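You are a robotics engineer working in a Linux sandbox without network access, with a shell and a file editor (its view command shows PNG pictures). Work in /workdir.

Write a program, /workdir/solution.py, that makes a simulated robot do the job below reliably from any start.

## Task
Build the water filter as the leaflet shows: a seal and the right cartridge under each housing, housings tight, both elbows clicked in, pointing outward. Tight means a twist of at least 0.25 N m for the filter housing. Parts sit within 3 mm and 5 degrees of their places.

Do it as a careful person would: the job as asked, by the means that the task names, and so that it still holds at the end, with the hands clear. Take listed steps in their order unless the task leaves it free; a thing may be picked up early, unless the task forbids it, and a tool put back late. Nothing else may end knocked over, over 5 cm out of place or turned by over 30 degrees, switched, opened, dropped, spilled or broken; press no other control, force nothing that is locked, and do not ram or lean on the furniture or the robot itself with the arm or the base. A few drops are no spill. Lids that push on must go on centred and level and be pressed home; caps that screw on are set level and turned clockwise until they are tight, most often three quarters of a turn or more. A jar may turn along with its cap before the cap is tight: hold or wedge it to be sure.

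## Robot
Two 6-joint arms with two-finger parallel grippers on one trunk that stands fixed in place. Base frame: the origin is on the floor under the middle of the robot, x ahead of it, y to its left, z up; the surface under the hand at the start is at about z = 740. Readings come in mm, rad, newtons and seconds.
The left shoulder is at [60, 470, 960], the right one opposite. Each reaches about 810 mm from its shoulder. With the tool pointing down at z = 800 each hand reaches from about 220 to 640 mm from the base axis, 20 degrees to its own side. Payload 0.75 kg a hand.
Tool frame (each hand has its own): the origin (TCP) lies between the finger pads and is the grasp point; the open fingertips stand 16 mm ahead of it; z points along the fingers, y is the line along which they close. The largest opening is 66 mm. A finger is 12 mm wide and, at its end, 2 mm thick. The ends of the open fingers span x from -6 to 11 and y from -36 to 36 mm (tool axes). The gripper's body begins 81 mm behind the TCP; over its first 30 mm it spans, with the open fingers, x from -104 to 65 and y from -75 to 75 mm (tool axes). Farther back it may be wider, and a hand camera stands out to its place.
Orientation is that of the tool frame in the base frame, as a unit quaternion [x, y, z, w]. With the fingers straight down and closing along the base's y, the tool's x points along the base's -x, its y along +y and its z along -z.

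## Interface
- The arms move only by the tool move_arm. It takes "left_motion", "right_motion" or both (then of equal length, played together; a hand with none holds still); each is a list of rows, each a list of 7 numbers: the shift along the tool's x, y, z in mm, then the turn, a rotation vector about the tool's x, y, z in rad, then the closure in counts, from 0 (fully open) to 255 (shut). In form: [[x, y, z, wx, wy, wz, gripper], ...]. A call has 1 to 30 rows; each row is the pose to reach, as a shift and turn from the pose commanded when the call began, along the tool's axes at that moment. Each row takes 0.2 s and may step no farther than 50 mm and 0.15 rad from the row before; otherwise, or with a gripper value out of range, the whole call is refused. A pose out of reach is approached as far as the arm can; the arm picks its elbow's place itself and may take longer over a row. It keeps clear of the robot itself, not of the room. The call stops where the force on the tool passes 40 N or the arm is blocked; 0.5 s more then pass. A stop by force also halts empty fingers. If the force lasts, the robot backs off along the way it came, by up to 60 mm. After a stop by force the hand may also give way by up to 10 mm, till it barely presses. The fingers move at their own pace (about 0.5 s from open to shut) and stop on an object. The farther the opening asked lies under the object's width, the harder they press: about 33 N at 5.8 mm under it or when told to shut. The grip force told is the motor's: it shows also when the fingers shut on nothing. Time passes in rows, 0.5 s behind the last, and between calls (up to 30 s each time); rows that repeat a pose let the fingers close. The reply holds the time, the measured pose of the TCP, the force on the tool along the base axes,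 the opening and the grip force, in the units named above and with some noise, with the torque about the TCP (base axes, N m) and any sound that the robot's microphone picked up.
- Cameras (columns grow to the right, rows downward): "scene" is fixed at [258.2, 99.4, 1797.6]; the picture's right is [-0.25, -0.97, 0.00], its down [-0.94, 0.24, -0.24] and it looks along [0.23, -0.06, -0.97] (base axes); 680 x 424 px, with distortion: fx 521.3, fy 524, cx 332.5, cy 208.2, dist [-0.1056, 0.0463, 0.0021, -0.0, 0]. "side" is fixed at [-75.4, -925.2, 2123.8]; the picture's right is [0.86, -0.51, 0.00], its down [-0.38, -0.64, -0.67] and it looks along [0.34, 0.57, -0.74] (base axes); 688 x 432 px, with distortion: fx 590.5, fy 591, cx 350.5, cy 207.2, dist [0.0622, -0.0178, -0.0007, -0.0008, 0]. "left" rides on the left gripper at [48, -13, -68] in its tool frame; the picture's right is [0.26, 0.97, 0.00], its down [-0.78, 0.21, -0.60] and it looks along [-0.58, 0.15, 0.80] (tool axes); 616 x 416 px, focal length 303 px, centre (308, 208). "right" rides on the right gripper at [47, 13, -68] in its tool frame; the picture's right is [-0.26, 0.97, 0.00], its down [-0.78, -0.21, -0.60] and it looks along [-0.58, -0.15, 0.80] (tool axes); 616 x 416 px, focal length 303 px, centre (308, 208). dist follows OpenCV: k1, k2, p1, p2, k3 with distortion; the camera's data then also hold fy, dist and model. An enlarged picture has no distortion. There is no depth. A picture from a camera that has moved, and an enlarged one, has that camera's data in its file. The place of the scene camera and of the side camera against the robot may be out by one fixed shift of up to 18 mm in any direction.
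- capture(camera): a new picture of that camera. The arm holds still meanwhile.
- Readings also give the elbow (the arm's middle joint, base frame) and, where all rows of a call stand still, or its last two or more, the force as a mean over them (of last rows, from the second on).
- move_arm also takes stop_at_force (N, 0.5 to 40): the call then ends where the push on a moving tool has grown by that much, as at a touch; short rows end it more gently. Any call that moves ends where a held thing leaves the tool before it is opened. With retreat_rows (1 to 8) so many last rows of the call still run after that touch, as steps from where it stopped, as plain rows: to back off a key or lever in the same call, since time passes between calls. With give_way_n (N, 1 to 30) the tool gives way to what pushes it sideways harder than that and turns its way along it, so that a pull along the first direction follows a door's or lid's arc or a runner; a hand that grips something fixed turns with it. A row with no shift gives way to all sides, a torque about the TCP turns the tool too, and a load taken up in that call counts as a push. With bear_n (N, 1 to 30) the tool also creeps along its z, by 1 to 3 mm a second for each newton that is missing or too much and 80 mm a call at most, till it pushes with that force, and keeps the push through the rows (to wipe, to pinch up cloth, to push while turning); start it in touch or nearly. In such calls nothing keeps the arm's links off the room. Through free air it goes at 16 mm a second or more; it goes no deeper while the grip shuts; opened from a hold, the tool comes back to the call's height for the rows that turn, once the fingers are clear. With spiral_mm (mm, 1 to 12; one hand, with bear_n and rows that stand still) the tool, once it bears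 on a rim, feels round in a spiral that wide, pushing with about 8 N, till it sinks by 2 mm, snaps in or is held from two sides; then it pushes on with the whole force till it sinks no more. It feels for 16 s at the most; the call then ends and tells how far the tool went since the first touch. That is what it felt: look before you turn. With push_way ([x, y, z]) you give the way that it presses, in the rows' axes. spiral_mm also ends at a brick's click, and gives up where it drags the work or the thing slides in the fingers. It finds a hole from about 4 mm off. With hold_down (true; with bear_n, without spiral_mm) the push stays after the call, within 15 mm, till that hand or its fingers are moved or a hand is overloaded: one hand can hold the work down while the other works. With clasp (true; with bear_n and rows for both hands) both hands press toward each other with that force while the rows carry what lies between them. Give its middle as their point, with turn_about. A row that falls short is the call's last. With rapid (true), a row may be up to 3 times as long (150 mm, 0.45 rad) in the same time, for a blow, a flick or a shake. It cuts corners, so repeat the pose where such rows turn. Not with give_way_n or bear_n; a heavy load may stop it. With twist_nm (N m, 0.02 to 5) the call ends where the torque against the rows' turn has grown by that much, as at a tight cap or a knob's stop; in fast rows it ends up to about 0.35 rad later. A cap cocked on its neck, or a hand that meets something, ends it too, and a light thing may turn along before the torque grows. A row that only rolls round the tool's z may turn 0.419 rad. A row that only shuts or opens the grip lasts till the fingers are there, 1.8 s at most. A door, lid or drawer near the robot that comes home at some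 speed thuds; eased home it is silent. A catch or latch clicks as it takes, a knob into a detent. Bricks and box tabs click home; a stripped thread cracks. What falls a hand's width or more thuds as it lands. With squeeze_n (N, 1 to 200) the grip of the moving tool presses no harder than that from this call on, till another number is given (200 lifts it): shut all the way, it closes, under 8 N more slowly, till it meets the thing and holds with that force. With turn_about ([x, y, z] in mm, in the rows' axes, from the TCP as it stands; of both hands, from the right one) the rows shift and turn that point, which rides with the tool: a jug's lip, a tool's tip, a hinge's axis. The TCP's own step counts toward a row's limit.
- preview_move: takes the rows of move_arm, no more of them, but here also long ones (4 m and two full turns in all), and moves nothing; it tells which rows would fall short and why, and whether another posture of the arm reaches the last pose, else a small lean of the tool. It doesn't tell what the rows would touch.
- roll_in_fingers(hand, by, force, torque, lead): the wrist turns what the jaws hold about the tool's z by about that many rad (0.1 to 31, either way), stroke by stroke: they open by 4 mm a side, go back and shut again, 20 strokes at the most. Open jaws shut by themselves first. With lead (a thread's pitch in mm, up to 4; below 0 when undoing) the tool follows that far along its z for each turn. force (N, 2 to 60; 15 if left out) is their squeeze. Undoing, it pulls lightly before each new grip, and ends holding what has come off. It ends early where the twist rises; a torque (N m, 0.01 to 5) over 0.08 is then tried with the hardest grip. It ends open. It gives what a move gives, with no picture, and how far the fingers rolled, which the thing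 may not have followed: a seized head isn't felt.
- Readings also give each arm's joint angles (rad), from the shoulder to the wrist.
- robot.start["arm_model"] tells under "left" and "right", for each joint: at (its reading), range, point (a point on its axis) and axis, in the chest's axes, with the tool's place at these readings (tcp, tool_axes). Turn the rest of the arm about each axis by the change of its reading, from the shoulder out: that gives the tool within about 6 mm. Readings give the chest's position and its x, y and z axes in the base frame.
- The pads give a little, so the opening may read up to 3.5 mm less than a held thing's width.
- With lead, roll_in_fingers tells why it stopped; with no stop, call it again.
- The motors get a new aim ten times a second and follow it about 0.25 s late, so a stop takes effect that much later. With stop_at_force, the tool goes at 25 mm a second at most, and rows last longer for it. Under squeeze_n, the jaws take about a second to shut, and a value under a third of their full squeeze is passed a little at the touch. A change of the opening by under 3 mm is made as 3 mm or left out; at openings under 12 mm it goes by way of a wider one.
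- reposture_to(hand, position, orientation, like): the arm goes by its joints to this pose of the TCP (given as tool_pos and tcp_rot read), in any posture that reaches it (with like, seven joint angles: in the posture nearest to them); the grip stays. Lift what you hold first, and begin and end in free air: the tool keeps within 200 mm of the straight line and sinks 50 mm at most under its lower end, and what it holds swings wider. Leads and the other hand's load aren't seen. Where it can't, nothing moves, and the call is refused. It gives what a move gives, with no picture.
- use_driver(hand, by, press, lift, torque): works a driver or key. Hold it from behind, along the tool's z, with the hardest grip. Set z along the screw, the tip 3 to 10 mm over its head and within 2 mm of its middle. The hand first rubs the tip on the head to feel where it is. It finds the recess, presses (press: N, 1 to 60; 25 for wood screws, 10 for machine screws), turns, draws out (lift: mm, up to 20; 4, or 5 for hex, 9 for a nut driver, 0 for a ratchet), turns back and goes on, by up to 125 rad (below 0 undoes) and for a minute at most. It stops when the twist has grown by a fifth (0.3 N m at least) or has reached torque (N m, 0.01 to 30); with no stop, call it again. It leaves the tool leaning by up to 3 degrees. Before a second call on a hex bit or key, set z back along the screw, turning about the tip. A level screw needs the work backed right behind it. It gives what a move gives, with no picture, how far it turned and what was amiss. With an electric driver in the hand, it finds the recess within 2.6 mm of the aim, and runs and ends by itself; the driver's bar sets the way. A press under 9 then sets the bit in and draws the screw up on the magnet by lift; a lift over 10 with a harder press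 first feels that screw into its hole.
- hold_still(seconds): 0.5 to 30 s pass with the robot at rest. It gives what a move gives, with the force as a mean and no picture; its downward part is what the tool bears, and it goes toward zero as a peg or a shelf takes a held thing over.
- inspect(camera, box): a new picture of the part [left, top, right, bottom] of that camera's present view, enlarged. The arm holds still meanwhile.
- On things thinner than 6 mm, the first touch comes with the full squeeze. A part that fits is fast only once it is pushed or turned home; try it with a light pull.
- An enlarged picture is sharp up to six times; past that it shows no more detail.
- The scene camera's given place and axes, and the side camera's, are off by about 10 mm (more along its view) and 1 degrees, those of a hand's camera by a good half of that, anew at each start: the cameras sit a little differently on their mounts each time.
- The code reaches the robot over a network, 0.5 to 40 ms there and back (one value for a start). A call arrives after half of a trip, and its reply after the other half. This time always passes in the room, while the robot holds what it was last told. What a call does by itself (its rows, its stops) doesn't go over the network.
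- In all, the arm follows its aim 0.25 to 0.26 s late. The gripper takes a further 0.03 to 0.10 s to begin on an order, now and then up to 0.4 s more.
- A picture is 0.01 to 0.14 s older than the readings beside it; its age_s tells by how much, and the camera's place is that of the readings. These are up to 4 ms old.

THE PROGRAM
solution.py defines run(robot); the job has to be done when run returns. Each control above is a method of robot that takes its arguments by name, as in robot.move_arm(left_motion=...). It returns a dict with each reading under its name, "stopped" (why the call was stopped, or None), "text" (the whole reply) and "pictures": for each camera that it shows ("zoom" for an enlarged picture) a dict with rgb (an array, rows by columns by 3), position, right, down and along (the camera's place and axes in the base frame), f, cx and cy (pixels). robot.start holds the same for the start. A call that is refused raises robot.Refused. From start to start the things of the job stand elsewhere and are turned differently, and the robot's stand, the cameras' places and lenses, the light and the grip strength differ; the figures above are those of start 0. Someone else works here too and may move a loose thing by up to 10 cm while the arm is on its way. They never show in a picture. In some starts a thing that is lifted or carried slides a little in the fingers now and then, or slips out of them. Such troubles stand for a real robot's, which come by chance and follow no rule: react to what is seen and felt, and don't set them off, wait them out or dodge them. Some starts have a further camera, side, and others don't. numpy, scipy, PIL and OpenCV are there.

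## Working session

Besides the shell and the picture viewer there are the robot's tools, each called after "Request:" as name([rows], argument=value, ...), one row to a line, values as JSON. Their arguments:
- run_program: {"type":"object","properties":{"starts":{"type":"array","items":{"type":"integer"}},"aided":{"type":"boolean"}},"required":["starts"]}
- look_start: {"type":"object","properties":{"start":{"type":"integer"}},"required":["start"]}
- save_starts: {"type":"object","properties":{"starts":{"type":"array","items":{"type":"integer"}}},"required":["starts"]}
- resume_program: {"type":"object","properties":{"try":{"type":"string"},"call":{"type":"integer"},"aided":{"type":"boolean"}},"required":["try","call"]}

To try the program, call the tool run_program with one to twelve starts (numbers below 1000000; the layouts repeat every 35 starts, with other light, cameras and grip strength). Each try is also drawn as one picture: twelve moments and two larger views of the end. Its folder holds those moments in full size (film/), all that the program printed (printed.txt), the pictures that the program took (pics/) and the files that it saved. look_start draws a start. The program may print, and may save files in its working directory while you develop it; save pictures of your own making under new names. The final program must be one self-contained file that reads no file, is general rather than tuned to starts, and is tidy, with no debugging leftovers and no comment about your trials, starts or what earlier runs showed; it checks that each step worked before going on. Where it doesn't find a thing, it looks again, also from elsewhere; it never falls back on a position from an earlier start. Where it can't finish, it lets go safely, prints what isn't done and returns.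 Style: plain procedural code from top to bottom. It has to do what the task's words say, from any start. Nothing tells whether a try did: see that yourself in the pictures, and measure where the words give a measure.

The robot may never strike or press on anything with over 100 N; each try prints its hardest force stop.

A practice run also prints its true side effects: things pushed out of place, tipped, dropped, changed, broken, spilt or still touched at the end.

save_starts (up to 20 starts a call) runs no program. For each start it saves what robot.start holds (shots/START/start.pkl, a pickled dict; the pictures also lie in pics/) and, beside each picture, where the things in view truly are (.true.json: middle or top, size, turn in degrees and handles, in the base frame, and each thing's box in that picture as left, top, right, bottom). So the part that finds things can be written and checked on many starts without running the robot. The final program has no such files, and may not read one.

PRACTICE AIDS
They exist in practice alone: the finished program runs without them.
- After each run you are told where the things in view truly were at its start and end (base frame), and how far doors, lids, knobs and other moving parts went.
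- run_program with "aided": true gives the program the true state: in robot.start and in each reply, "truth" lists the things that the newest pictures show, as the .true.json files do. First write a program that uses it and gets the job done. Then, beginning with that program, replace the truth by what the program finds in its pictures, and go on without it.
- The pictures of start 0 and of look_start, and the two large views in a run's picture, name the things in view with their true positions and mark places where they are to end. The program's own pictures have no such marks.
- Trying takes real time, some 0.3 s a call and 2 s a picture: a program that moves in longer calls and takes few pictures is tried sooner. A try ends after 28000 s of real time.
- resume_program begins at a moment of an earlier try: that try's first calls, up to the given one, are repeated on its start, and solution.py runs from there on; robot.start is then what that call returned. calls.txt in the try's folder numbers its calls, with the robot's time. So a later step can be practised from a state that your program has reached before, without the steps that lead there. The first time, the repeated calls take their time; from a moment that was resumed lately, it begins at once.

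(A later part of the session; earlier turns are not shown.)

```bash
cd /workdir && cat src/10_geom.py src/20_arm.py
```

```text
"""Builds the water filter: seals, cartridges, housings and elbows, in the leaflet's order.

Lengths are in mm, angles in rad, poses are 4 x 4 matrices in the base frame. The fixed
manifold serves as the target against which the arms and the cameras are calibrated.
"""
from types import SimpleNamespace as Record

import cv2
import numpy as np
from scipy.spatial.transform import Rotation

# ---------------------------------------------------------------- geometry

UP = np.array([0.0, 0.0, 1.0])


def norm(v):
    return np.linalg.norm(v, axis=-1)


def unit(v):
    v = np.asarray(v, float)
    return v / (norm(v)[..., None] + 1e-12)


def wrap(angle, period=2 * np.pi):
    return (angle + period / 2) % period - period / 2


def rot(vector):
    return cv2.Rodrigues(np.array(vector, float))[0]


def rotvec(R):
    return Rotation.from_matrix(R).as_rotvec()


def spin(axis, angle):
    """Turn(s) about the x (0), y (1) or z (2) axis."""
    angle = np.asarray(angle, float)
    R = np.zeros(angle.shape + (3, 3))
    i, j = (axis + 1) % 3, (axis + 2) % 3
    R[..., axis, axis] = 1
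    R[..., i, i] = R[..., j, j] = np.cos(angle)
    R[..., j, i] = np.sin(angle)
    R[..., i, j] = -np.sin(angle)
    return R


def pose(place=(0, 0, 0), R=np.eye(3)):
    place = np.asarray(place, float)
    T = np.zeros(np.broadcast_shapes(place.shape[:-1], R.shape[:-2]) + (4, 4))
    T[..., :3, :3], T[..., :3, 3], T[..., 3, 3] = R, place, 1
    return T


def inv(T):
    return np.linalg.inv(T)


def twist(x):
    return pose(x[:3], rot(x[3:]))


def untwist(T):
    return np.r_[T[:3, 3], rotvec(T[:3, :3])]


def apply(T, points):
    points = np.asarray(points, float)
    if T.ndim == 2:
        return points @ T[:3, :3].T + T[:3, 3]
    return points @ np.swapaxes(T[..., :3, :3], -1, -2) + T[..., None, :3, 3]


def shifted(T, step):
    T = T.copy()
    T[..., :3, 3] += step
    return T


def turned(T, R, centre):
    """T turned by R about a point."""
    return pose(centre - R @ centre, R) @ T


def align(a, b):
    """The smallest turn that takes direction a to direction b."""
    axis = np.cross(unit(a), unit(b))
    return rot(unit(axis) * np.arctan2(norm(axis), unit(a) @ unit(b)))


def unspun(T, like):
    """T, turned about its own z axis so as to come nearest to another pose."""
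    return pose(T[:3, 3], align(like[:3, 2], T[:3, 2]) @ like[:3, :3])


def heading(v):
    return np.arctan2(v[..., 1], v[..., 0])


def lean(T):
    """Angle of a pose's z axis from the vertical."""
    return np.arccos(np.clip(T[..., 2, 2], -1, 1))


def circle(radius, z, n=32):
    a = np.arange(n) * 2 * np.pi / n
    return np.stack([radius * np.cos(a), radius * np.sin(a), np.full(n, float(z))], 1)


def lathe(*profile, n=32):
    """Corner points of a convex body of revolution; the profile lists (radius, z)."""
    return np.concatenate([circle(r, z, n) for r, z in profile])


def cuboid(low, high):
    return np.array([[x, y, z] for x in (low[0], high[0]) for y in (low[1], high[1])
                     for z in (low[2], high[2])], float)


# ---------------------------------------------------------------- arm model

SIDE = {"left": -1.0, "right": 1.0}
UPPER, FORE, HAND, CRANK = 305.853, 300.0, 199.744, 0.19595
JOINT_LOW = np.array([-2.9, -1.7, 0.45, -2.9, 0.33, -2.9])
JOINT_HIGH = np.array([2.9, 1.15, 2.9, 2.9, 2.08, 2.9])
GIVE = np.array([5.0, 2.6, 2.6, 17.0, 11.0, 30.0]) * 1e-3    # rad per N m
FRICTION = np.array([4.0, 13.0, 6.5, 2.0, 1.2, 5.0]) * 1e-3  # rad that a joint trails by
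OPEN = 66.0
DOWN = np.diag([-1.0, 1.0, -1.0])


def shoulder(hand):
    return np.array([60.0, -470.0 * SIDE[hand], 960.0])


def chain(hand, q):
    """Tool pose, elbow, wrist centre and joint axes at the joint angles q."""
    s = SIDE[hand]
    waist = spin(2, s * q[..., 0])
    elbow = shoulder(hand) + UPPER * (waist @ spin(1, q[..., 1] + CRANK))[..., 2]
    forearm = waist @ spin(1, q[..., 1] + q[..., 2] - np.pi / 2)
    wrist = elbow + FORE * forearm[..., 0]
    rolled = forearm @ spin(0, s * q[..., 3])
    R = rolled @ spin(1, q[..., 4]) @ spin(0, s * q[..., 5]) @ spin(1, np.pi / 2)
    axes = np.stack([s * waist[..., 2], waist[..., 1], waist[..., 1], s * forearm[..., 0],
                     rolled[..., 1], s * R[..., 2]], -2)
    return pose(wrist + HAND * R[..., 2], R), elbow, wrist, axes


def forward(hand, q):
    return chain(hand, q)[0]


def inverse(hand, T):
    """Joint angles for tool poses; a pose out of reach gives a straight arm."""
    s = SIDE[hand]
    wrist = T[..., :3, 3] - HAND * T[..., :3, 2] - shoulder(hand)
    bend = np.arccos(np.clip((norm(wrist) ** 2 - UPPER ** 2 - FORE ** 2) / (2 * UPPER * FORE), -1, 1))
    raised = np.arctan2(norm(wrist[..., :2]), wrist[..., 2])
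    q2 = raised - np.arctan2(FORE * np.sin(bend), UPPER + FORE * np.cos(bend)) - CRANK
    q3 = bend + CRANK
    forearm = spin(2, heading(wrist)) @ spin(1, q2 + q3 - np.pi / 2)
    M = np.swapaxes(forearm, -1, -2) @ T[..., :3, :3] @ spin(1, -np.pi / 2)
    return np.stack([s * heading(wrist), q2, q3, s * np.arctan2(M[..., 1, 0], -M[..., 2, 0]),
                     np.arccos(np.clip(M[..., 0, 0], -1, 1)), s * np.arctan2(M[..., 0, 1], M[..., 0, 2])], -1)


def slack(q):
    """How far the joints are from their nearest limit."""
    return np.minimum(q - JOINT_LOW, JOINT_HIGH - q).min(-1)


def jacobian(hand, q):
    T, elbow, wrist, axes = chain(hand, q)
    pivots = np.array([shoulder(hand), shoulder(hand), elbow, wrist, wrist, wrist])
    return np.vstack([np.cross(axes, T[:3, 3] - pivots).T, axes.T])


def weight_torque(hand, q):
    """Torque of the arm's own weight on each joint."""
    T, elbow, wrist, axes = chain(hand, q)
    base = shoulder(hand)
    masses = [(1, base + 0.7 * (elbow - base), 0.8), (2, elbow + 0.35 * (wrist - elbow), 0.35),
              (3, elbow + 0.85 * (wrist - elbow), 0.45), (4, wrist + 47 * T[:3, 2], 0.15),
              (5, apply(T, [-15, 0, -120]), 0.7)]
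    pivots = [base, base, elbow, wrist, wrist, wrist]
    return np.array([axes[i] @ np.cross(sum(kg * (p - pivots[i]) for k, p, kg in masses if k >= i), -9.81e-3 * UP)
                     for i in range(6)])


def tool_axes(tilt, azimuth, roll=0.0):
    """Fingers down, tilted toward the azimuth; without roll the camera is on the lower side."""
    return spin(2, azimuth) @ spin(1, -np.asarray(tilt)) @ DOWN @ spin(2, roll)


def difference(A, B):
    """Shift and turn from pose B to pose A, in base axes."""
    return np.r_[A[:3, 3] - B[:3, 3], rotvec(A[:3, :3] @ B[:3, :3].T)]


# ---------------------------------------------------------------- arm control

def read_arm(arm, reply):
    """Takes over a reply's readings; joint angles and tool pose are merged into one estimate."""
    q = np.array(reply[arm.hand + "_joint angles"])[[0, 1, 3, 4, 5, 6]]
    T = pose(reply[arm.hand + "_tool_pos"], Rotation.from_quat(reply[arm.hand + "_tcp_rot"]).as_matrix())
    weight = 1 / np.repeat([0.15, 0.0015], 3)
    A = np.vstack([jacobian(arm.hand, q) * weight[:, None], np.eye(6) / 0.0007])
    b = np.r_[difference(T, forward(arm.hand, q)) * weight, np.zeros(6)]
    arm.read = q + np.linalg.lstsq(A, b, rcond=None)[0]
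    arm.width = reply[arm.hand + "_gripper_width"]


def make_arm(hand, start):
    arm = Record(hand=hand, offsets=np.zeros(6), way=np.zeros(6), trim=np.zeros(6), closure=0, held=None,
                 hold=None, grasp=None)
    read_arm(arm, start)
    guess_aim(arm)
    return arm


def guess_aim(arm):
    """Takes the arm to be commanded to the pose that holds it where it is."""
    arm.aim = forward(arm.hand, arm.read - GIVE * weight_torque(arm.hand, arm.read) + 0.7 * FRICTION * arm.way)
    arm.trim = np.zeros(6)


def joints(arm):
    return arm.read + arm.offsets


def tool(arm):
    return forward(arm.hand, joints(arm))


def send(job, arm, aims, **options):
    """Plays commanded poses as rows; tells whether the call was stopped or fell short."""
    rows = [[float(x) for x in untwist(inv(arm.aim) @ T)] + [arm.closure] for T in aims]
    reply = job.robot.move_arm(**{arm.hand + "_motion": rows}, **options)
    for each in job.arms.values():
        read_arm(each, reply)
    arm.aim = aims[-1]
    halted = bool(reply["stopped"]) or "out of reach" in reply["text"]
    if halted:
        arm.way = np.zeros(6)
        guess_aim(arm)
    return halted


def follow(job, arm, path, pace=1.0, rest=1, trend=np.zeros(6), **options):
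    """Leads the joints through the path's postures, allowing for sag and friction.

    A joint with a clear trend is taken to go that way. Tells whether the move was halted.
    """
    orders, before = [inverse(arm.hand, arm.aim)], joints(arm)
    for q in path:
        change = np.where(np.abs(trend) > 0.002, trend, q - before)
        arm.way = np.where(np.abs(change) > 0.0008, np.sign(change), arm.way)
        order = q - arm.offsets - GIVE * weight_torque(arm.hand, q) + FRICTION * arm.way + arm.trim
        order[2] = max(order[2], CRANK + 0.03)
        probes = forward(arm.hand, np.linspace(orders[-1], order, 9))
        steps = np.abs([difference(b, a) for a, b in zip(probes, probes[1:])])
        count = int(8 * max(norm(steps[:, :3]).max() / 44, norm(steps[:, 3:]).max() / 0.135) / pace) + 1
        orders += list(np.linspace(orders[-1], order, max(count, 1 + (len(path) == 1)) + 1)[1:])
        before = q
    aims = list(forward(arm.hand, np.array(orders[1:])))
    for k in range(0, len(aims), 28):
        last = k + 28 >= len(aims)
        if send(job, arm, aims[k:k + 28] + aims[-1:] * (rest * last), **options):
            return True
    return False


def correct(arm, error):
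    """Folds a share of the tool's error (shift and turn) into the arm's trim."""
    weight = np.repeat([1.0, 150.0], 3)
    J = jacobian(arm.hand, joints(arm)) * weight[:, None]
    step = np.linalg.solve(J.T @ J + 15.0 ** 2 * np.eye(6), J.T @ (error * weight * np.repeat([0.4, 0.25], 3)))
    arm.trim = np.clip(arm.trim + step, -0.04, 0.04)


def glide(job, arm, start, goal, step=8.0, stall=5.0, tolerance=None):
    """Goes the straight line from start to goal, step by step, and keeps the tool on it.

    It ends early where the tool stays behind by stall mm: it has met something. With a tolerance,
    it lingers at the goal till the tool is that near to the line. Returns how far it is short of the goal.
    """
    change = difference(goal, start)
    way, count = unit(change[:3]), int(np.ceil(norm(change[:3]) / step))
    trend = (inverse(arm.hand, goal) - inverse(arm.hand, start)) * 8 / norm(change[:3])
    behind = 0.0
    for k in range(count + 6):
        t = min(k / count, 1)
        trend = trend * ((k <= count) | (np.arange(6) == 1))
        T = pose(start[:3, 3] + t * change[:3], rot(t * change[3:]) @ start[:3, :3])
        stopped = follow(job, arm, [inverse(arm.hand, T)], 0.4, 0, trend)
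        error = difference(T, tool(arm))
        ahead = way @ error[:3]
        behind = 0.5 * behind + ahead * (k > 1)
        if stopped or behind > stall or t == 1 and (tolerance is None or norm(error[:3] - ahead * way) < tolerance):
            break
        correct(arm, error)
    return way @ difference(goal, tool(arm))[:3]


def closure_for(width):
    return int(np.clip(round(255 * (1 - width / OPEN)), 0, 255))


def set_opening(job, arm, width, **options):
    """Moves the fingers to this opening while the arm stands still."""
    arm.closure = closure_for(width)
    send(job, arm, [arm.aim] * 3, **options)
```

```bash
cd /workdir && cat src/30_vision.py src/35_pictures.py src/40_things.py
```

```text
# ---------------------------------------------------------------- cameras and outline fitting

def as_view(picture, T=None):
    """A picture with its lens data; T replaces the camera pose that came with it."""
    if T is None:
        U, _, V = np.linalg.svd(np.array([picture["right"], picture["down"], picture["along"]]).T)
        T = pose(picture["position"], U @ V)
    dist = picture.get("dist")
    return Record(T=T, f=np.array([picture["f"], picture.get("fy", picture["f"])], float),
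                  centre=np.array([picture["cx"], picture["cy"]]) - 0.5,
                  dist=None if dist is None else np.array(dist, float),
                  rgb=np.asarray(picture["rgb"], np.float32), channels={}, hidden=None)


def pixel(view, points):
    """Pixels of points given in the camera's own frame."""
    x = points[..., :2] / np.maximum(points[..., 2:], 1.0)
    if view.dist is not None:
        k1, k2, p1, p2, k3 = view.dist
        a, b = x[..., 0], x[..., 1]
        r = np.minimum(a * a + b * b, 1.5)
        gain = 1 + r * (k1 + r * (k2 + r * k3))
        x = np.stack([a * gain + 2 * p1 * a * b + p2 * (r + 2 * a * a),
                      b * gain + p1 * (r + 2 * b * b) + 2 * p2 * a * b], -1)
    return x * view.f + view.centre


def project(view, points):
    return pixel(view, apply(inv(view.T), points))


def at_height(view, pixels, z):
    """Where the rays through these pixels meet the level z."""
    x = (np.asarray(pixels, float) - view.centre) / view.f
    if view.dist is not None:
        x = cv2.undistortPoints(x.reshape(-1, 1, 2), np.eye(3), view.dist).reshape(x.shape)
    ray = np.concatenate([x, np.ones_like(x[..., :1])], -1) @ view.T[:3, :3].T
    return view.T[:3, 3] + ray * (z - view.T[2, 3]) / ray[..., 2:]


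def in_picture(view, u, margin=3):
    size = np.array(view.rgb.shape[1::-1])
    return ((u > margin) & (u < size - 1 - margin)).all(-1)


def sample(image, u):
    """Image values at (fractional) pixels."""
    flat = u.reshape(-1, 2).astype(np.float32)
    grid = np.pad(flat, ((0, -len(flat) % 512 + 512), (0, 0))).reshape(-1, 512, 2)
    values = cv2.remap(image, grid, None, cv2.INTER_LINEAR, borderMode=cv2.BORDER_REPLICATE)
    return values.reshape((-1,) + image.shape[2:])[:len(flat)].reshape(u.shape[:-1] + image.shape[2:])


def channel(view, colour):
    """An image that is high on things of this colour."""
    if colour not in view.channels:
        r, g, b = np.moveaxis(cv2.GaussianBlur(view.rgb, (0, 0), 0.7), 2, 0)
        grey = (r + g + b) / 3
        if colour == "blue":
            image = (b - r) / (0.5 * (b + r) + 90)
        elif colour == "red":
            image = (r - g) / (0.5 * (r + g) + 90)
        elif colour == "orange":
            image = (r - b) / (0.5 * (r + b) + 90)
        elif colour == "white":
            image = np.log(np.minimum(np.minimum(r, g), b) + 120) * 1.6
        else:
            image = -np.log(np.maximum(np.maximum(r, g), b) + 60) * 1.2
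        view.channels[colour] = image.astype(np.float32)
    return view.channels[colour]


def hulls(view, M, pieces):
    """For each convex piece at pose M (camera frame): its outline's corners, own and in pixels."""
    result = []
    for piece in pieces:
        seen = apply(M, piece)
        if seen[:, 2].min() < 8:
            continue
        u = pixel(view, seen)
        order = cv2.convexHull(u.astype(np.float32), clockwise=False, returnPoints=False)[:, 0]
        if len(order) > 2:
            result.append((piece[order], u[order], seen[order, 2]))
    return result


def covered(u, corners, margin=0.0):
    """Which pixels lie within a convex outline, grown by the margin."""
    edge = unit(np.roll(corners, -1, 0) - corners)
    normal = np.stack([edge[:, 1], -edge[:, 0]], 1)
    return (u @ normal.T - (corners * normal).sum(1)).max(1) < margin


def silhouette(view, M, pieces, count=160):
    """Points on the outer outline of convex pieces, with their outward normals in the picture."""
    shapes = hulls(view, M, pieces)
    points, normals = [np.zeros((0, 3))], [np.zeros((0, 2))]
    if shapes:
        extent = np.ptp(np.clip(np.concatenate([s[1] for s in shapes]), 0, 700), axis=0)
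        spacing = max(2 * extent.sum() / count, 0.7)
    for k, (own, u, depth) in enumerate(shapes):
        step = np.roll(u, -1, 0) - u
        run = np.r_[0, np.cumsum(norm(step))]
        along = np.arange(spacing / 2, run[-1], spacing)
        i = np.searchsorted(run, along, "right") - 1
        j = (i + 1) % len(u)
        t = (along - run[i]) / (run[i + 1] - run[i])
        normal = unit(np.stack([step[i, 1], -step[i, 0]], 1))
        outside = u[i] + t[:, None] * step[i] + 0.6 * normal
        keep = in_picture(view, outside)
        for other, shape in enumerate(shapes):
            if other != k:
                keep &= ~covered(outside, shape[1])
        t = t * depth[i] / (t * depth[i] + (1 - t) * depth[j])
        points.append((own[i] + t[:, None] * (own[j] - own[i]))[keep])
        normals.append(normal[keep])
    return np.concatenate(points), np.concatenate(normals)


def crease(view, M, marks):
    """The same for fixed edges; each mark is a point, its tangent and the way to the low side."""
    seen = apply(M, marks[:, 0])
    u = pixel(view, seen)
    tangent, low = (pixel(view, seen + 0.1 * marks[:, k] @ M[:3, :3].T) - u for k in (1, 2))
    normal = unit(np.stack([tangent[:, 1], -tangent[:, 0]], 1))
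    normal *= np.sign((normal * low).sum(1))[:, None]
    keep = (seen[:, 2] > 8) & in_picture(view, u)
    return marks[keep, 0], normal[keep]


def round_marks(centre, radius, n, sign=1):
    out = circle(1, 0, n)
    return np.stack([centre + radius * out, np.cross(UP, out), sign * out], 1)


def straight_marks(a, b, low, n):
    a, b = np.array(a, float), np.array(b, float)
    t = (np.arange(n)[:, None] + 0.5) / n
    return np.stack([a + (b - a) * t, np.tile(unit(b - a), (n, 1)), np.tile(low, (n, 1))], 1)


def torus_marks(M, radius, tube, n=64):
    """Inner and outer outline of a ring as the camera sees it."""
    middle = circle(radius, tube, n)
    tangent = np.cross(UP, circle(1, 0, n))
    across = unit(np.cross(tangent, middle - inv(M)[:3, 3]))
    return np.concatenate([np.stack([middle + s * tube * across, tangent, s * across], 1) for s in (1, -1)])


def edges(view, M, model, count):
    """Edge points of a model at pose M (camera frame), and their normals in the picture."""
    found = [silhouette(view, M, model.pieces, count)]
    if model.torus:
        found.append(crease(view, M, torus_marks(M, *model.torus)))
    if model.marks is not None:
        found.append(crease(view, M, model.marks))
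    return [np.concatenate(column) for column in zip(*found)]


def outline(view, M, model):
    """The edge points that nothing known hides, with their normals and pixels."""
    points, normals = edges(view, M, model, 160)
    u = pixel(view, apply(M, points))
    if view.hidden is not None and len(u):
        keep = sample(view.hidden, u) > apply(M, points)[:, 2]
        points, normals, u = points[keep], normals[keep], u[keep]
    return points, normals, u


def edge_offsets(view, model, u, normals, spread):
    """Distance along each normal to the likeliest edge, and how clear that edge is (0 to 1)."""
    reach = int(2.5 * spread + 3)
    s = np.arange(-reach, reach + 0.01, 0.5)
    profile = sample(channel(view, model.colour), u[:, None] + normals[:, None] * s[None, :, None])
    fall = profile[:, :-2] - profile[:, 2:]
    fall = np.abs(fall) if model.either_way else np.maximum(fall, 0)
    s = s[1:-1]
    best = (fall ** 2 / (1 + fall / (4 * model.contrast)) * np.exp(-s ** 2 / (2 * spread ** 2))).argmax(1)
    weight = fall ** 2 * (np.abs(s[None] - s[best][:, None]) <= 1.6)
    strength = fall[np.arange(len(best)), best]
    return (weight * s).sum(1) / (weight.sum(1) + 1e-12), strength ** 2 / (strength ** 2 + model.contrast ** 2)


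def edge_terms(view, T, model, spread):
    """Edge offsets of a model at pose T, their change with the model's own twist, and weights."""
    M = inv(view.T) @ T
    points, normals, u = outline(view, M, model)
    if len(points) < 4:
        return np.zeros(0), np.zeros((0, 6)), np.zeros(0)
    offsets, clear = edge_offsets(view, model, u, normals, spread)
    seen = apply(M, points)
    grad = np.stack([((pixel(view, seen + 0.01 * axis) - u) * normals).sum(1) / 0.01 for axis in M[:3, :3].T], 1)
    return offsets, np.hstack([grad, np.cross(points, grad)]), clear


def doubt(T, frame, shift, turn):
    """Covariance of pose T that may be off by so much along and about the axes of a frame."""
    R = frame[:3, :3]
    lever = np.cross(R.T, T[:3, 3] - frame[:3, 3]).T
    A = np.block([[R, lever], [np.zeros((3, 3)), R]]) * np.r_[np.broadcast_to(shift, 3), np.broadcast_to(turn, 3)]
    return A @ A.T


def fit_pose(views, model, T, covariance, spreads=(8, 6, 4, 3, 2, 1.5, 1.2), prior=None):
    """Fits a model's outline to the views from pose T; it is drawn toward the prior pose (or T).

    The result holds the pose, the share of the outline that lies on clear edges, their count,
    and the information that the edges gave.
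    """
    prior = T if prior is None else prior
    stiffness = np.linalg.inv(covariance)
    for spread in spreads:
        terms = [edge_terms(view, T, model, spread) for view in views]
        offsets, J, clear = (np.concatenate(column) for column in zip(*terms))
        if len(offsets) < 12:
            return Record(T=prior, share=0.0, count=0, info=np.zeros((6, 6)))
        J = J @ np.kron(np.eye(2), T[:3, :3].T)
        x = np.zeros(6)
        for k in range(6):
            scale = spread * (1.0 if k < 2 else 0.5)
            weight = clear / (1 + ((offsets - J @ x) / scale) ** 2) ** 2 / spread ** 2
            info = J.T @ (J * weight[:, None])
            x = np.linalg.solve(info + stiffness, J.T @ (weight * offsets) - stiffness @ difference(T, prior))
        T = pose(T[:3, 3] + x[:3], rot(x[3:]) @ T[:3, :3])
    good = (np.abs(offsets - J @ x) < spreads[-1]) & (clear > 0.35)
    return Record(T=T, share=good.mean(), count=int(good.sum()), info=info)


def edge_field(view, model, blur):
    """Direction in which the model's channel falls, of length near 1 on clear edges."""
    key = (model.colour, model.contrast, blur)
    if key not in view.channels:
        image = cv2.GaussianBlur(channel(view, model.colour), (0, 0), blur)
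        field = -np.dstack([cv2.Sobel(image, cv2.CV_32F, 1, 0), cv2.Sobel(image, cv2.CV_32F, 0, 1)]) / 8
        view.channels[key] = field / (norm(field)[..., None] + np.float32(0.25 * model.contrast / (blur + 0.5)))
    return view.channels[key]


def move_scores(view, model, T, moves, blur, count=70):
    """How well the outline at pose T, after each of the moves, lies on edges (0 to 1)."""
    points, normals = edges(view, inv(view.T) @ T, model, count)
    if len(points) < 12:
        return np.zeros(len(moves))
    keep = np.linspace(0, len(points) - 1, min(count, len(points))).astype(int)
    seen = apply(inv(view.T) @ moves @ T, points[keep])
    u = pixel(view, seen)
    match = (sample(edge_field(view, model, blur), u) * normals[keep]).sum(-1)
    match = (np.abs(match) if model.either_way else np.maximum(match, 0)) ** 3 * in_picture(view, u)
    if view.hidden is None:
        return match.mean(1)
    shown = sample(view.hidden, u) > seen[..., 2]
    return (match * shown).sum(1) / np.where(shown, 1, 0.3).sum(1)


def grid(reach, pitch):
    """Points that fill a box of these half sizes."""
    lines = [np.arange(-(r // p), r // p + 1) * p for r, p in zip(reach, np.broadcast_to(pitch, len(reach)))]
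    return np.stack(np.meshgrid(*lines), -1).reshape(-1, len(reach))


def best_start(view, model, poses, moves, blur):
    """Of these poses, each after every one of the moves, the one whose outline meets the most edges."""
    scores = np.array([move_scores(view, model, T, moves, blur) for T in poses])
    i, j = np.unravel_index(scores.argmax(), scores.shape)
    return moves[j] @ poses[i]


def make_model(colour, pieces=(), marks=None, torus=None, contrast=0.04, either_way=False):
    return Record(colour=colour, pieces=list(pieces), marks=marks, torus=torus, contrast=contrast,
                  either_way=either_way)


# ---------------------------------------------------------------- taking pictures

TABLE = 740.0
WORK_AREA = cuboid([200, -700, TABLE], [860, 700, TABLE + 60])


def enlarge(job, camera, box, T=None):
    """An enlarged view of a box (left, top, right, bottom) of a camera's picture."""
    height, width = job.robot.start["pictures"][camera]["rgb"].shape[:2]
    box = np.clip(np.round(box), 0, [width, height, width, height]).astype(int)
    return as_view(job.robot.inspect(camera=camera, box=box.tolist())["pictures"]["zoom"], T)


def table_view(job):
    """The work area as the scene camera sees it, stitched from enlarged pictures."""
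    whole = as_view(job.robot.start["pictures"]["scene"], job.scene)
    size = np.array(whole.rgb.shape[1::-1])
    corners = np.clip(project(whole, WORK_AREA), 0, size)
    low, span = corners.min(0), np.ptp(corners, axis=0)
    scale = norm(whole.T[:3, 3] - WORK_AREA.mean(0)) / whole.f[0] / 1.35
    counts = np.ceil(span * scale / size - 0.15).astype(int)
    tile = span / counts
    tiles = [enlarge(job, "scene", np.r_[low + tile * k - 8, low + tile * k + tile + 8], whole.T)
             for k in np.ndindex(*counts)]
    f = whole.f[0] * scale
    first = np.min([-t.centre / t.f for t in tiles], 0) * f
    last = np.max([(t.rgb.shape[1::-1] - t.centre) / t.f for t in tiles], 0) * f
    rgb = np.empty(tuple((last - first).astype(int)[::-1]) + (3,), np.float32)
    rgb[:] = np.median(tiles[0].rgb, (0, 1))
    for t in tiles:
        warp = np.c_[np.diag(f / t.f), -t.centre * f / t.f - first]
        cv2.warpAffine(t.rgb, warp, rgb.shape[1::-1], rgb, cv2.INTER_LINEAR, cv2.BORDER_TRANSPARENT)
    return Record(T=whole.T, f=np.array([f, f]), centre=-first, dist=None, rgb=rgb, channels={}, hidden=None)


# ---------------------------------------------------------------- shapes of the things

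DECK = 40.0                      # height of the manifold's top over the table
PITCH, PORT = 85.0, 148.0        # bosses and ports along the manifold
BOSS, SPIGOT, COLLAR = 12.0, 30.0, 3.2    # heights over the manifold's top

MANIFOLD = make_model("white", marks=np.concatenate(
    [straight_marks([s * 40.1, -170, 0], [s * 40.1, 170, 0], [s, 0, 0], 70) for s in (-1, 1)]
    + [straight_marks([-40, s * 170, 0], [40, s * 170, 0], [0, s, 0], 24) for s in (-1, 1)]
    + [round_marks([0, s * PORT, 1.4], 10.35, 20, -1) for s in (-1, 1)]
    + [round_marks([0, s * PITCH, BOSS + 0.2], 21.5, 30) for s in (-1, 0, 1)]
    + [round_marks([0, s * PITCH, SPIGOT], 4.95, 10) for s in (-1, 0, 1)]))


def block(low, high, T=np.eye(4), is_round=False):
    """A box that takes up room; a round one is a cylinder about its z axis."""
    low, high = np.array(low, float), np.array(high, float)
    return Record(T=T @ pose((low + high) / 2), half=(high - low) / 2, is_round=is_round)


def drum(radius, bottom, top, T=np.eye(4)):
    return block([-radius, -radius, bottom], [radius, radius, top], T, True)


def resting(R, middle, height, turns):
    """Poses with the middle over the origin and this far above the table, turned all ways."""
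    lying = pose([0, 0, TABLE + height], R) @ pose(-np.array(middle, float))
    return [pose(R=spin(2, angle)) @ lying for angle in turns]


def fan(count, span=2 * np.pi):
    return np.arange(count) * span / count


def make_kind(name, model, blocks, middle, rests, level, pitch):
    """level: how far its colour channel stands out; pitch: step of the search for it."""
    return Record(name=name, model=model, blocks=blocks, middle=np.array(middle, float), rests=rests,
                  level=level, pitch=pitch)


def cartridge_kind(name, colour, level):
    bore = round_marks([0, 0, 102], 8.2, 24, 1 if colour == "black" else -1)
    model = make_model(colour, [lathe((20.9, 0), (20.9, 102))], bore, either_way=colour == "white")
    rests = resting(np.eye(3), [0, 0, 51], 51, [0]) + resting(spin(1, np.pi / 2), [0, 0, 51], 21, fan(24))
    return make_kind(name, model, [drum(21, 0, 102)], [0, 0, 51], rests, level, 4)


def elbow_kind(colour):
    branch = pose([0, 0, 18.1], spin(1, np.pi / 2))
    model = make_model(colour, [lathe((3.25, -15.7), (4.7, -13.7), (4.7, 0), n=20),
                                lathe((9, 0), (9, 24.9), (6.3, 28), n=24),
                                apply(branch, lathe((7.85, 0), (7.85, 22), n=24))], contrast=0.06)
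    blocks = [drum(4.7, -15.7, 0), drum(9, 0, 28), drum(7.85, 0, 25, branch)]
    rests = [T for s in (1, -1) for T in resting(spin(1, 0.045) @ spin(0, s * np.pi / 2), [4, 0, 12], 8.9, fan(24))]
    return make_kind(colour + " elbow", model, blocks, [4, 0, 12], rests, 0.25, 2.5)


HOUSING = make_kind(
    "housing",
    make_model("blue", [lathe((29, 0), (29, 14)), lathe((27.6, 14), (27.6, 117.4), (20.4, 122)),
                        lathe((17.4, 122), (17.4, 142), n=6)], contrast=0.06),
    [drum(29, 0, 14), drum(27.6, 14, 121), drum(17.4, 121, 142)], [0, 0, 65],
    resting(np.eye(3), [0, 0, 65], 65, [0]) + resting(spin(1, 1.584), [0, 0, 65], 28.3, fan(36)), 0.25, 5)
SEAL = make_kind("seal", make_model("black", torus=(26.3, 2.0), contrast=0.08), [drum(28.3, 0, 4)], [0, 0, 2],
                 [pose([0, 0, TABLE])], 0.35, 2)
CARTRIDGES = [cartridge_kind("sediment cartridge", "white", 0.25), cartridge_kind("carbon cartridge", "black", 0.15),
              cartridge_kind("softener cartridge", "orange", 0.4)]
ELBOWS = [elbow_kind("red"), elbow_kind("blue")]
BOARD = make_kind(
    "board", make_model("orange", [cuboid([-110, -65, 0], [110, 65, 7])]),
    [block([-110, -65, 0], [110, 65, 8])] + [drum(12, 0, 21, pose([85, y, 0])) for y in (-27, 27)]
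    + [block([x - 14, y - 31, 0], [x + 14, y + 31, 18]) for x, y in ((-77, -32), (13, -32), (-32, 31))],
    [0, 0, 0], resting(np.eye(3), [0, 0, 0], 0, fan(36, np.pi) - np.pi), 0.25, 6)
LEAFLET = make_kind(
    "leaflet", make_model("white", [np.array([[0, s * 210, 0] for s in (-1, 1)]
                                             + [[149, s * 210, 265] for s in (-1, 1)], float)]),
    [block([0, -210, 0], [90, 210, 304], pose(R=spin(1, 0.512)))],
    [40, 0, 70], resting(np.eye(3), [40, 0, 70], 70, np.radians(np.arange(-20, 21, 2))), 0.15, 6)
BASE = make_kind(
    "manifold", MANIFOLD,
    [block([-40, -170, -DECK], [40, 170, 0]), block([-46, -190, -DECK], [46, 190, 4 - DECK])]
    + [drum(r, 0, h, pose([0, y, 0])) for y in (-PITCH, 0, PITCH) for r, h in ((23, BOSS), (6, SPIGOT))],
    [0, 0, 0], resting(np.eye(3), [0, 0, 0], DECK, np.radians(np.arange(-20, 21, 2))), 0.15, 4)
PARTS = [HOUSING] * 3 + CARTRIDGES + ELBOWS + [SEAL] * 3


def middle(thing):
    return apply(thing.T, thing.kind.middle)


# ---------------------------------------------------------------- finding things

def hide_behind(view, T, pieces):
    """Notes in the view that these convex pieces hide what lies behind them."""
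    if view.hidden is None:
        view.hidden = np.full(view.rgb.shape[:2], 1e4, np.float32)
    for _, u, depth in hulls(view, inv(view.T) @ T, pieces):
        mask = np.zeros(view.hidden.shape, np.uint8)
        corners = np.clip(u, -5000, 5000).round().astype(np.int32)
        cv2.fillConvexPoly(mask, corners, 1)
        cv2.polylines(mask, [corners], True, 1, 5)
        view.hidden[(mask > 0) & (view.hidden > depth.min())] = depth.min()


def rest_doubt(kind, T, across, leaning=False):
    """How a thing that rests somewhere may be off: mostly along its support, unless it leans on something."""
    height, tilt = (3, 0.15) if leaning else (0.4, 0.02) if kind in ELBOWS else (1.5, 0.006)
    return (doubt(T, pose(apply(T, kind.middle)), [across, across, height], [tilt, tilt, 0.18])
            + doubt(T, T, 0, [0, 0, 0.3 * (kind is HOUSING)]))


def laid_flat(kind, T):
    """The pose of rest on the bare table that is nearest to T."""
    matters = [1, 1, 1] if kind in ELBOWS else [0, 0, 1]
    rest = min(kind.rests, key=lambda R: norm((R[2, :3] - T[2, :3]) * matters))
    turn = (heading(T[:3, 2]) - heading(rest[:3, 2])) * (lean(rest) > 0.5)
    flat = pose(apply(T, kind.middle) * [1, 1, 0], spin(2, turn)) @ rest
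    return flat if kind in ELBOWS else unspun(flat, T)


def ground(fixtures, points):
    """Height over the table of the flat top that lies under each point."""
    height = np.zeros(len(points))
    for fixture in fixtures:
        for part in fixture.kind.blocks:
            T = fixture.T @ part.T
            if not part.is_round and lean(T) < 0.1:
                over = (np.abs(apply(inv(T), points))[:, :2] < part.half[:2] + 3).all(1)
                height = np.maximum(height, over * (T[2, 3] + part.half[2] - TABLE))
    return height


def likeness(view, kind, T):
    """How much the view looks like this kind of thing at pose T, by outline and by colour (0 to 1)."""
    score = move_scores(view, kind.model, T, np.eye(4)[None], 0.8, 200)[0]
    _, _, u = outline(view, inv(view.T) @ T, kind.model)
    if len(u) < 12:
        return 0.0
    if kind.model.pieces:
        image = channel(view, kind.model.colour)
        inside = np.concatenate([u + share * (u.mean(0) - u) for share in (0.15, 0.3, 0.5)])
        tint = np.percentile(sample(image, inside), 75) - np.median(image[::8, ::8])
        score *= np.clip(tint / kind.level, 0, 1)
    return score


def scan(view, kind, centre, reach, fixtures=(), count=8):
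    """Fits of a kind of thing at rest within reach (x, y) of the centre, the best first."""
    pixels_per_mm = view.f[0] / norm(view.T[:3, 3] - np.r_[centre[:2], TABLE])
    image = channel(view, kind.model.colour)
    marked = (image - np.median(image[::8, ::8]) > kind.level).astype(np.uint8)
    marked = cv2.dilate(marked, np.ones((int(50 * pixels_per_mm) + 1,) * 2, np.uint8))
    spots = grid((*reach, 0), kind.pitch) + np.r_[centre[:2], 0]
    u = project(view, spots + apply(kind.rests[0], kind.middle))
    spots = spots[in_picture(view, u) & (sample(marked, u) > 0)]
    spots[:, 2] = ground(fixtures, spots)
    cells, cell = np.unique(np.round(spots / 60) * 60, axis=0, return_inverse=True)
    blur = round(max(0.8, 0.4 * kind.pitch * pixels_per_mm), 1)
    found = []
    for k, place in enumerate(cells):
        moves = pose(spots[cell.ravel() == k] - place)
        for rest in kind.rests:
            scores = move_scores(view, kind.model, shifted(rest, place), moves, blur, 48)
            found.append((scores.max(), moves[scores.argmax()] @ shifted(rest, place)))
    fits, tried = [], []
    for _, T in sorted(found, key=lambda item: -item[0])[:300]:
        if len(tried) < count and all(norm(apply(T, kind.middle) - apply(S, kind.middle)) > 25
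                                      or np.trace(T[:3, :3] @ S[:3, :3].T) < 2.5 for S in tried):
            tried.append(T)
            covariance = rest_doubt(kind, T, 6, kind in ELBOWS)
            fit = fit_pose([view], kind.model, T, covariance, blur * np.array([2, 1.5, 1, 1]) + 0.4)
            fit.score = likeness(view, kind, fit.T)
            fits.append(fit)
    return sorted(fits, key=lambda fit: -fit.score)
```

```bash
cd /workdir && cat src/50_room.py src/60_calibration.py src/65_survey.py
```

```text
# ---------------------------------------------------------------- room for the arms

PAD = 3.0  # the pads' middle along the tool's x


def finger_section(z, opening, side):
    """Corners of a finger's cross section at the tool's z."""
    back = 16 - z
    xs = (max(-1.85 - 0.346 * back, -32), min(8.03 + 0.205 * back + 0.7 * max(back - 55, 0), 38))
    ys = (0.09 * back, min(1.5 + 0.418 * back, 31))
    return np.array([[x, side * (opening / 2 + y), z] for x in xs for y in ys])


def finger_model(opening):
    """The edges of the two fingers that stand out in their own camera's picture."""
    marks = []
    for side in (-1, 1):
        tip, root = finger_section(16, opening, side), finger_section(-27, opening, side)
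        marks += [straight_marks(tip[0], root[0], [0, -side, 0], 36)[1:],
                  straight_marks(tip[3], root[3], [1, 0, 0], 36)[1:],
                  straight_marks(tip[0], tip[2], [0, -side, 0], 14)[1:-1]]
    return make_model("black", marks=np.concatenate(marks), contrast=0.1)


def finger_points(opening):
    sections = [finger_section(z, opening, side) for side in (-1, 1) for z in (16, 8, -2, -14, -28, -44, -60, -76)]
    return np.concatenate([np.vstack([s, (s[1] + s[3]) / 2]) for s in sections])


GRIPPER_BALLS = np.array(
    [[x, y, -100, 21] for x in (-14, 18) for y in (-58, -29, 0, 29, 58)]
    + [[-50, 0, -108, 22], [-80, 0, -108, 30], [-90, 0, -135, 30], [35, 0, -100, 18],
       [0, 0, -135, 38], [0, 0, -170, 38], [0, 0, -200, 38]], float)


PLATFORM = block([-300, -700, 500], [190, 700, 848])    # what the arms stand on, with the room that they leave it


def arm_balls(arm, q):
    """Centres and radii of balls that cover the gripper's body, its camera and the arm's links."""
    T, elbow, wrist, _ = chain(arm.hand, q)
    balls = np.vstack([GRIPPER_BALLS] + [np.r_[apply(M, [0, 0, -11]), 20] for M in (arm.mount, arm.nominal_mount)])
    links = [wrist + t * (elbow - wrist) for t in np.linspace(0.15, 1, 7)]
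    links += [elbow + t * (shoulder(arm.hand) - elbow) for t in np.linspace(0.2, 0.8, 4)]
    centres = np.concatenate([apply(T, balls[:, :3]), np.stack(links, -2)], -2)
    return centres, np.r_[balls[:, 3], np.full(len(links), 45.0)]


def surface_points(kind):
    """Points spread over a thing's blocks, in its own frame."""
    points = []
    for part in kind.blocks:
        levels = np.linspace(-part.half[2], part.half[2], int(part.half[2] / 15) + 2)
        rings = lathe(*[(part.half[0], z) for z in levels], n=8)
        points.append(apply(part.T, rings if part.is_round else cuboid(-part.half, part.half)))
    return np.concatenate(points)


def obstacles(job, but=()):
    """The blocks, in the base frame, of everything known that no hand holds."""
    held = [arm.held for arm in job.arms.values()]
    things = [t for t in job.fixtures + job.parts if t.T is not None and not any(t is left for left in [*but, *held])]
    return [PLATFORM] + [Record(T=thing.T @ part.T, half=part.half, is_round=part.is_round)
                         for thing in things for part in thing.kind.blocks]


def clearance(blocks, points, radii=0.0, table=True):
    """For each set of balls or points (..., n, 3), its least distance from the blocks and the table."""
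    radii = np.broadcast_to(radii, points.shape[-2])
    sets = points.reshape((-1,) + points.shape[-2:]).astype(np.float32)
    least = np.minimum((sets[..., 2] - TABLE - radii).min(1) if table else np.full(len(sets), 60.0), 60)
    low, high = (sets - radii[:, None]).min(1), (sets + radii[:, None]).max(1)
    for part in blocks:
        extent = np.abs(part.T[:3, :3]) @ part.half + 40
        near = ((low < part.T[:3, 3] + extent) & (high > part.T[:3, 3] - extent)).all(1) & (least > -5)
        if near.any():
            own = np.abs(apply(inv(part.T), sets[near]))
            if part.is_round:
                beyond = np.stack([np.hypot(own[..., 0], own[..., 1]) - part.half[0], own[..., 2] - part.half[2]], -1)
            else:
                beyond = own - part.half
            distance = norm(np.maximum(beyond, 0)) + np.minimum(beyond.max(-1), 0)
            least[near] = np.minimum(least[near], (distance - radii).min(1))
    return least.reshape(points.shape[:-2])


def other_arm(job, arm):
    return next(other for other in job.arms.values() if other is not arm)


def arm_spheres(arm, q):
    """Balls that cover the whole arm with its fingers and its load."""
    centres, radii = arm_balls(arm, q)
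    extra = np.array([[0, s * (arm.width / 2 + y), z, r] for s in (-1, 1)
                      for y, z, r in ((2, 8, 10), (6, -12, 16), (12, -45, 28))], float)
    if arm.held:
        load = apply(arm.hold, surface_points(arm.held.kind))
        extra = np.vstack([extra, np.c_[load, np.zeros(len(load))]])
    return np.concatenate([centres, apply(forward(arm.hand, q), extra[:, :3])], -2), np.r_[radii, extra[:, 3]]


def apart(points, radii, arm, q):
    """For each set of balls, its least distance from an arm in a posture."""
    centres, their_radii = arm_spheres(arm, q)
    return (norm(points[..., None, :] - centres) - np.reshape(radii, (-1, 1)) - their_radii).min((-1, -2))


def travel_room(job, arm, q):
    """Clearance of the arm and its load in these postures."""
    own = finger_points(arm.width)
    if arm.held:
        own = np.vstack([own, apply(arm.hold, surface_points(arm.held.kind))])
    centres, radii = arm_balls(arm, q)
    points = np.concatenate([apply(forward(arm.hand, q), own), centres], -2)
    other = other_arm(job, arm)
    return np.minimum(clearance(obstacles(job), points, np.r_[np.zeros(len(own)), radii]),
                      apart(*arm_spheres(arm, q), other, joints(other)) - 15)


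def parked(hand):
    return inverse(hand, pose([270, -620 * SIDE[hand], 1100], tool_axes(0, -0.6 * SIDE[hand])))


def withdrawn(arm, q, up, back):
    """The posture with the tool so far higher, and so far back along its own axis."""
    T = shifted(forward(arm.hand, q) @ pose([0, 0, -back]), up * UP)
    while inverse(arm.hand, T)[2] < JOINT_LOW[2]:
        T = shifted(T, 10 * unit(shoulder(arm.hand) - T[:3, 3]))
    via = inverse(arm.hand, T)
    return via if slack(via) > 0 and np.abs(via - q)[3:].max() < 1 else q - [0, (up + back) / 500, 0, 0, 0, 0]


def route(job, arm, goal):
    """Postures that lead to the goal posture with room all along, or None."""
    start = joints(arm)
    steps = ((60, 0), (20, 70), (120, 0), (100, 70), (200, 0), (280, 0))
    outs, ins = ([[]] + [[withdrawn(arm, q, *step)] for step in steps] for q in (start, goal))
    ways = [outs[a] + ins[b] + [goal] for a, b in sorted(np.ndindex(len(outs), len(ins)), key=sum)]
    ways += [out + [parked(arm.hand)] + into + [goal] for out, into in zip(outs, ins)]
    at_ends = travel_room(job, arm, np.array([start, goal]))
    best = (-np.inf, None)
    for way in ways:
        path = np.concatenate([np.linspace(a, b, int(np.abs(b - a) @ [25, 25, 20, 9, 9, 4]) + 2)
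                               for a, b in zip([start] + way, way)])
        places = forward(arm.hand, path)[:, :3, 3]
        gone = np.r_[0, np.cumsum(norm(np.diff(places, axis=0)) + 60 * np.abs(np.diff(path, axis=0)).max(1))]
        wanted, needed = (np.minimum(np.minimum(at_ends[0] + rate * gone, at_ends[1] + rate * (gone[-1] - gone)), most)
                          for rate, most in ((0.15, 37), (0.05, 22)))
        room = travel_room(job, arm, path)
        spare = (room - wanted).min()
        if spare > -2:
            return way
        if (room - needed).min() > -7:
            best = max(best, (spare, way), key=lambda item: item[0])
    return best[1]


def travel(job, arm, goal):
    """Takes the arm to a posture by a free way; tells whether it got there."""
    way = route(job, arm, goal)
    if way is None:
        return False
    arm.trim = np.zeros(6)
    if follow(job, arm, way, pace=0.7 if arm.held else 1.0, rest=2):
        return False
    if norm(difference(forward(arm.hand, goal), tool(arm))[:3]) > 8:
        guess_aim(arm)
    return True


# ---------------------------------------------------------------- calibration

def masked(job, view, but=()):
    """Notes in the view what the arms and the known things, but these, hide."""
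    view.hidden = np.full(view.rgb.shape[:2], 1e4, np.float32)
    for thing in job.parts + [f for f in job.fixtures if f.kind is LEAFLET]:
        if thing.T is not None and not any(thing is t for t in but):
            hide_behind(view, thing.T, thing.kind.model.pieces)
    for arm in job.arms.values():
        T = tool(arm)
        for side in (-1, 1):
            sections = [finger_section(z, arm.width, side) for z in (16, -15, -30, -40, -47, -54, -61, -68, -76)]
            hide_behind(view, T, [np.vstack(pair) for pair in zip(sections, sections[1:])])
        centres, radii = arm_balls(arm, joints(arm))
        for centre, radius in zip(apply(inv(view.T), centres), radii):
            if centre[2] > 3 * radius:
                u = np.clip(pixel(view, centre), -5000, 5000).astype(int)
                cv2.circle(view.hidden, u.tolist(), int(1.2 * radius * view.f[0] / centre[2]), float(centre[2]), -1)
    return view


def hand_view(job, arm):
    picture = job.robot.capture(camera=arm.hand)["pictures"][arm.hand]
    return as_view(picture, tool(arm) @ arm.mount)


def find_mount(arm, view):
    """Measures from the fingers' edges in a view how the camera sits on the gripper."""
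    model, place = finger_model(arm.width), np.eye(4)
    view = Record(**{**vars(view), "T": arm.nominal_mount, "hidden": None})
    covariance = doubt(place, view.T, 6, 0.01)
    starts = [best_start(view, model, [place], pose(grid((18, 18, 4), 2) + [0, 0, z]), 3) for z in (-12, -4, 4, 12)]
    fit = max((fit_pose([view], model, T, covariance, prior=place) for T in starts), key=lambda fit: fit.share)
    if fit.share > max(0.7, arm.mount_share):
        arm.mount_share = fit.share
        arm.mount = arm.finger_mount = inv(fit.T) @ view.T


def find_manifold_in(job, view):
    """Fit of the manifold in a hand camera's view, or None."""
    T, eye = job.manifold.T, view.T[:3, 3]
    turns = Rotation.from_rotvec(grid((0.2, 0.2, 0.08), (0.012, 0.012, 0.04)) @ view.T[:3, :3].T).as_matrix()
    starts = [T, best_start(view, MANIFOLD, [T], pose(eye - turns @ eye, turns), 2.0)]
    fit = max((fit_pose([view], MANIFOLD, S, doubt(S, view.T, 30, 0.08), (12, 10, 8, 6, 4, 3, 2, 1.5, 1.2, 1.2))
               for S in starts), key=lambda fit: fit.share * fit.count)
    return fit if fit.share > 0.7 and fit.count > 110 else None


def calibrate(job):
    """Solves for the manifold's place, the joints' offsets and the mounts from all sightings."""
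    arms = list(job.arms.values())
    start = job.manifold.T

    def unpack(x):
        manifold = pose(start[:3, 3] + x[:3], spin(2, x[3]) @ start[:3, :3])
        return manifold, {arm.hand: (y[:6], arm.finger_mount @ twist(y[6:]))
                          for arm, y in zip(arms, x[4:].reshape(2, 12))}

    def errors(x):
        manifold, own = unpack(x)
        rows = [x / spread]
        for s in job.sightings:
            offsets, mount = own[s.hand]
            rows.append(s.weight @ difference(forward(s.hand, s.read + offsets) @ mount @ s.manifold, manifold))
        return np.concatenate(rows)

    spread = np.r_[30, 30, 0.01, 0.02, np.tile(np.repeat([0.045, 0.5, 0.003], [6, 3, 3]), 2)]
    x = np.zeros(28)
    for _ in range(3):
        e = errors(x)
        J = np.stack([(errors(x + step) - e) * 1e3 for step in np.diag(spread * 1e-3)], 1)
        x -= spread * np.linalg.lstsq(J, e, rcond=None)[0]
    manifold, own = unpack(x)
    for arm in arms:
        arm.offsets, arm.mount = own[arm.hand]
    move = manifold @ inv(start)
    job.scene = move @ job.scene
    for thing in job.fixtures + job.parts:
        if thing.T is not None:
            thing.T = move @ thing.T


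def sight_manifold(job, arm):
    """Takes a picture of the manifold and adds it to the calibration; tells whether that worked."""
    view = hand_view(job, arm)
    if arm.mount_share < 0.95:
        find_mount(arm, view)
        view.T = tool(arm) @ arm.mount
    fit = find_manifold_in(job, masked(job, view))
    if fit is None:
        return False
    covariance = 0.5 * np.linalg.inv(fit.info) + doubt(fit.T, tool(arm), 0.35, 0.002)
    job.sightings.append(Record(hand=arm.hand, read=arm.read, manifold=inv(view.T) @ fit.T,
                                weight=np.linalg.inv(np.linalg.cholesky(covariance))))
    calibrate(job)
    return True


def viewpoints(job, arm, target, distances, tilts, room=30, over=0.38):
    """Reachable postures in which the hand camera has the target so far over the picture's middle."""
    toward = heading(target - shoulder(arm.hand))
    R = np.array([tool_axes(tilt, toward + swing, roll) for tilt in tilts for swing in np.linspace(-1.2, 1.2, 7)
                  for roll in fan(4)])
    ahead = arm.mount[:3, :3] @ unit([0, -over, 1])
    T = np.concatenate([pose(target - R @ (arm.mount[:3, 3] + d * ahead), R) for d in distances])
    q = inverse(arm.hand, T)
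    q = q[slack(q) > 0.1]
    return q[travel_room(job, arm, q) > room] if len(q) else q


def calibrate_arm(job, arm, count=6):
    """Looks at the manifold from postures as unlike each other as can be."""
    taken = []
    for _ in range(2 * count):
        seen = sum(s.hand == arm.hand for s in job.sightings)
        if seen >= count:
            break
        target = apply(job.manifold.T, [0, -30 * SIDE[arm.hand], 0])
        if seen:
            q = viewpoints(job, arm, target, (200, 260, 320), (0.15, 0.5, 0.85))
        else:
            q = viewpoints(job, arm, target, (340, 380), (0.3, 0.5), 55)
        if seen:
            choice = q[norm((q[:, None] - taken) * [2, 2, 2, 1, 1.5, 0.5]).min(1).argmax()]
        else:
            choice = q[np.argsort(np.abs(q[:, 3]) + np.abs(q[:, 5]))[3 * len(taken) % len(q)]]
        taken.append(choice)
        if travel(job, arm, choice):
            sight_manifold(job, arm)
    return sum(s.hand == arm.hand for s in job.sightings) >= count - 1


# ---------------------------------------------------------------- survey of the table

def make_thing(kind):
    """A thing whose pose T is yet to be found. Failed looks and grasps are noted with it."""
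    return Record(kind=kind, T=None, fast=False, not_at=[], failed={})


def make_job(robot):
    job = Record(robot=robot, arms={hand: make_arm(hand, robot.start) for hand in SIDE}, sightings=[], scene=None,
                 manifold=make_thing(BASE), parts=[make_thing(kind) for kind in PARTS])
    job.fixtures = [job.manifold, make_thing(LEAFLET), make_thing(BOARD)]
    for arm in job.arms.values():
        view = as_view(robot.start["pictures"][arm.hand])
        arm.nominal_mount = arm.finger_mount = arm.mount = inv(tool(arm)) @ view.T
        arm.mount_share = 0.0
        find_mount(arm, view)
    return job


def park(job, arm):
    """Takes an arm out of the way; tells whether it got there."""
    if np.abs(joints(arm) - parked(arm.hand)).max() < 0.15 or travel(job, arm, parked(arm.hand)):
        return True
    follow(job, arm, [withdrawn(arm, joints(arm), 30, 40)], pace=0.4)
    return travel(job, arm, parked(arm.hand))


def find_manifold(job, view):
    """Finds the manifold in the scene camera's view, and sets that camera's pose by it."""
    fits = scan(view, BASE, [500, 0], (160, 260), count=3)
    if not fits or fits[0].score < 0.4:
        return False
    T = pose([*fits[0].T[:2, 3], TABLE + DECK], spin(2, heading(fits[0].T[:3, 0])))
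    fit = fit_pose([view], MANIFOLD, T, doubt(T, view.T, 15, 0.015), (4, 3, 2, 1.5, 1.2, 1.2))
    job.scene = view.T = T @ inv(fit.T) @ view.T
    ports = [sample(channel(view, "red"), project(view, apply(T, circle(8, 1.4) + [0, y, 0]))).mean()
             for y in (PORT, -PORT)]
    job.manifold.T = T @ pose(R=spin(2, np.pi * (ports[0] < ports[1])))
    return True


def search(job, view, centre, reach):
    """Looks in a view, within reach (x, y) of the centre, for everything whose place isn't known."""
    for thing in job.fixtures[1:] + job.parts:
        if thing.T is None:
            kind = thing.kind
            supports = [f for f in job.fixtures if f.T is not None and kind in PARTS]
            twins = [middle(t) for t in job.parts if t.kind is kind and t.T is not None]
            best = 0.0
            for fit in scan(masked(job, view), kind, centre, reach, supports):
                place = apply(fit.T, kind.middle)
                merit = fit.score * 0.7 ** sum(norm(place - wrong) < 20 for wrong in thing.not_at)
                if fit.score > 0.4 and merit > best and all(norm(place - twin) > 30 for twin in twins):
                    best, thing.T = merit, fit.T


def is_gone(job, view, thing):
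    """Whether the view has the thing's place in sight and doesn't show the thing there."""
    kind = thing.kind
    masked(job, view, [thing])
    seen = apply(inv(view.T) @ thing.T, surface_points(kind))
    u = pixel(view, seen)
    if np.mean(in_picture(view, u) & (sample(view.hidden, u) > seen[:, 2])) < 0.7:
        return False
    fit = fit_pose([view], kind.model, thing.T, rest_doubt(kind, thing.T, 4), (5, 4, 3, 2, 1.5, 1.2))
    return likeness(view, kind, fit.T) < 0.3 or norm(apply(fit.T, kind.middle) - middle(thing)) > 10


def survey(job):
    """Parks the arms and brings the places of all loose things up to date with the scene camera."""
    for arm in job.arms.values():
        park(job, arm)
    view = table_view(job)
    for thing in job.fixtures[2:] + job.parts:
        if thing.T is not None and not thing.fast and is_gone(job, view, thing):
            thing.T = None
    search(job, view, WORK_AREA.mean(0), np.ptp(WORK_AREA, axis=0)[:2] / 2)


def look_around(job, things):
    """Searches the table piece by piece with the hands' cameras till one of these things is found."""
    spots = grid((120, 400, 0), (240, 200, 1)) + [0, 0, TABLE]
    for spot in np.vstack([spots + [x, 0, 0] for x in (380, 650)]):
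        arm = job.arms["left" if spot[1] > 0 else "right"]
        park(job, other_arm(job, arm))
        q = viewpoints(job, arm, spot, (380, 440), (0.2, 0.5), 60, 0.2)
        if len(q) and travel(job, arm, q[norm(q - joints(arm)).argmin()]):
            search(job, hand_view(job, arm), spot, (200, 200))
        if any(thing.T is not None for thing in things):
            return
```

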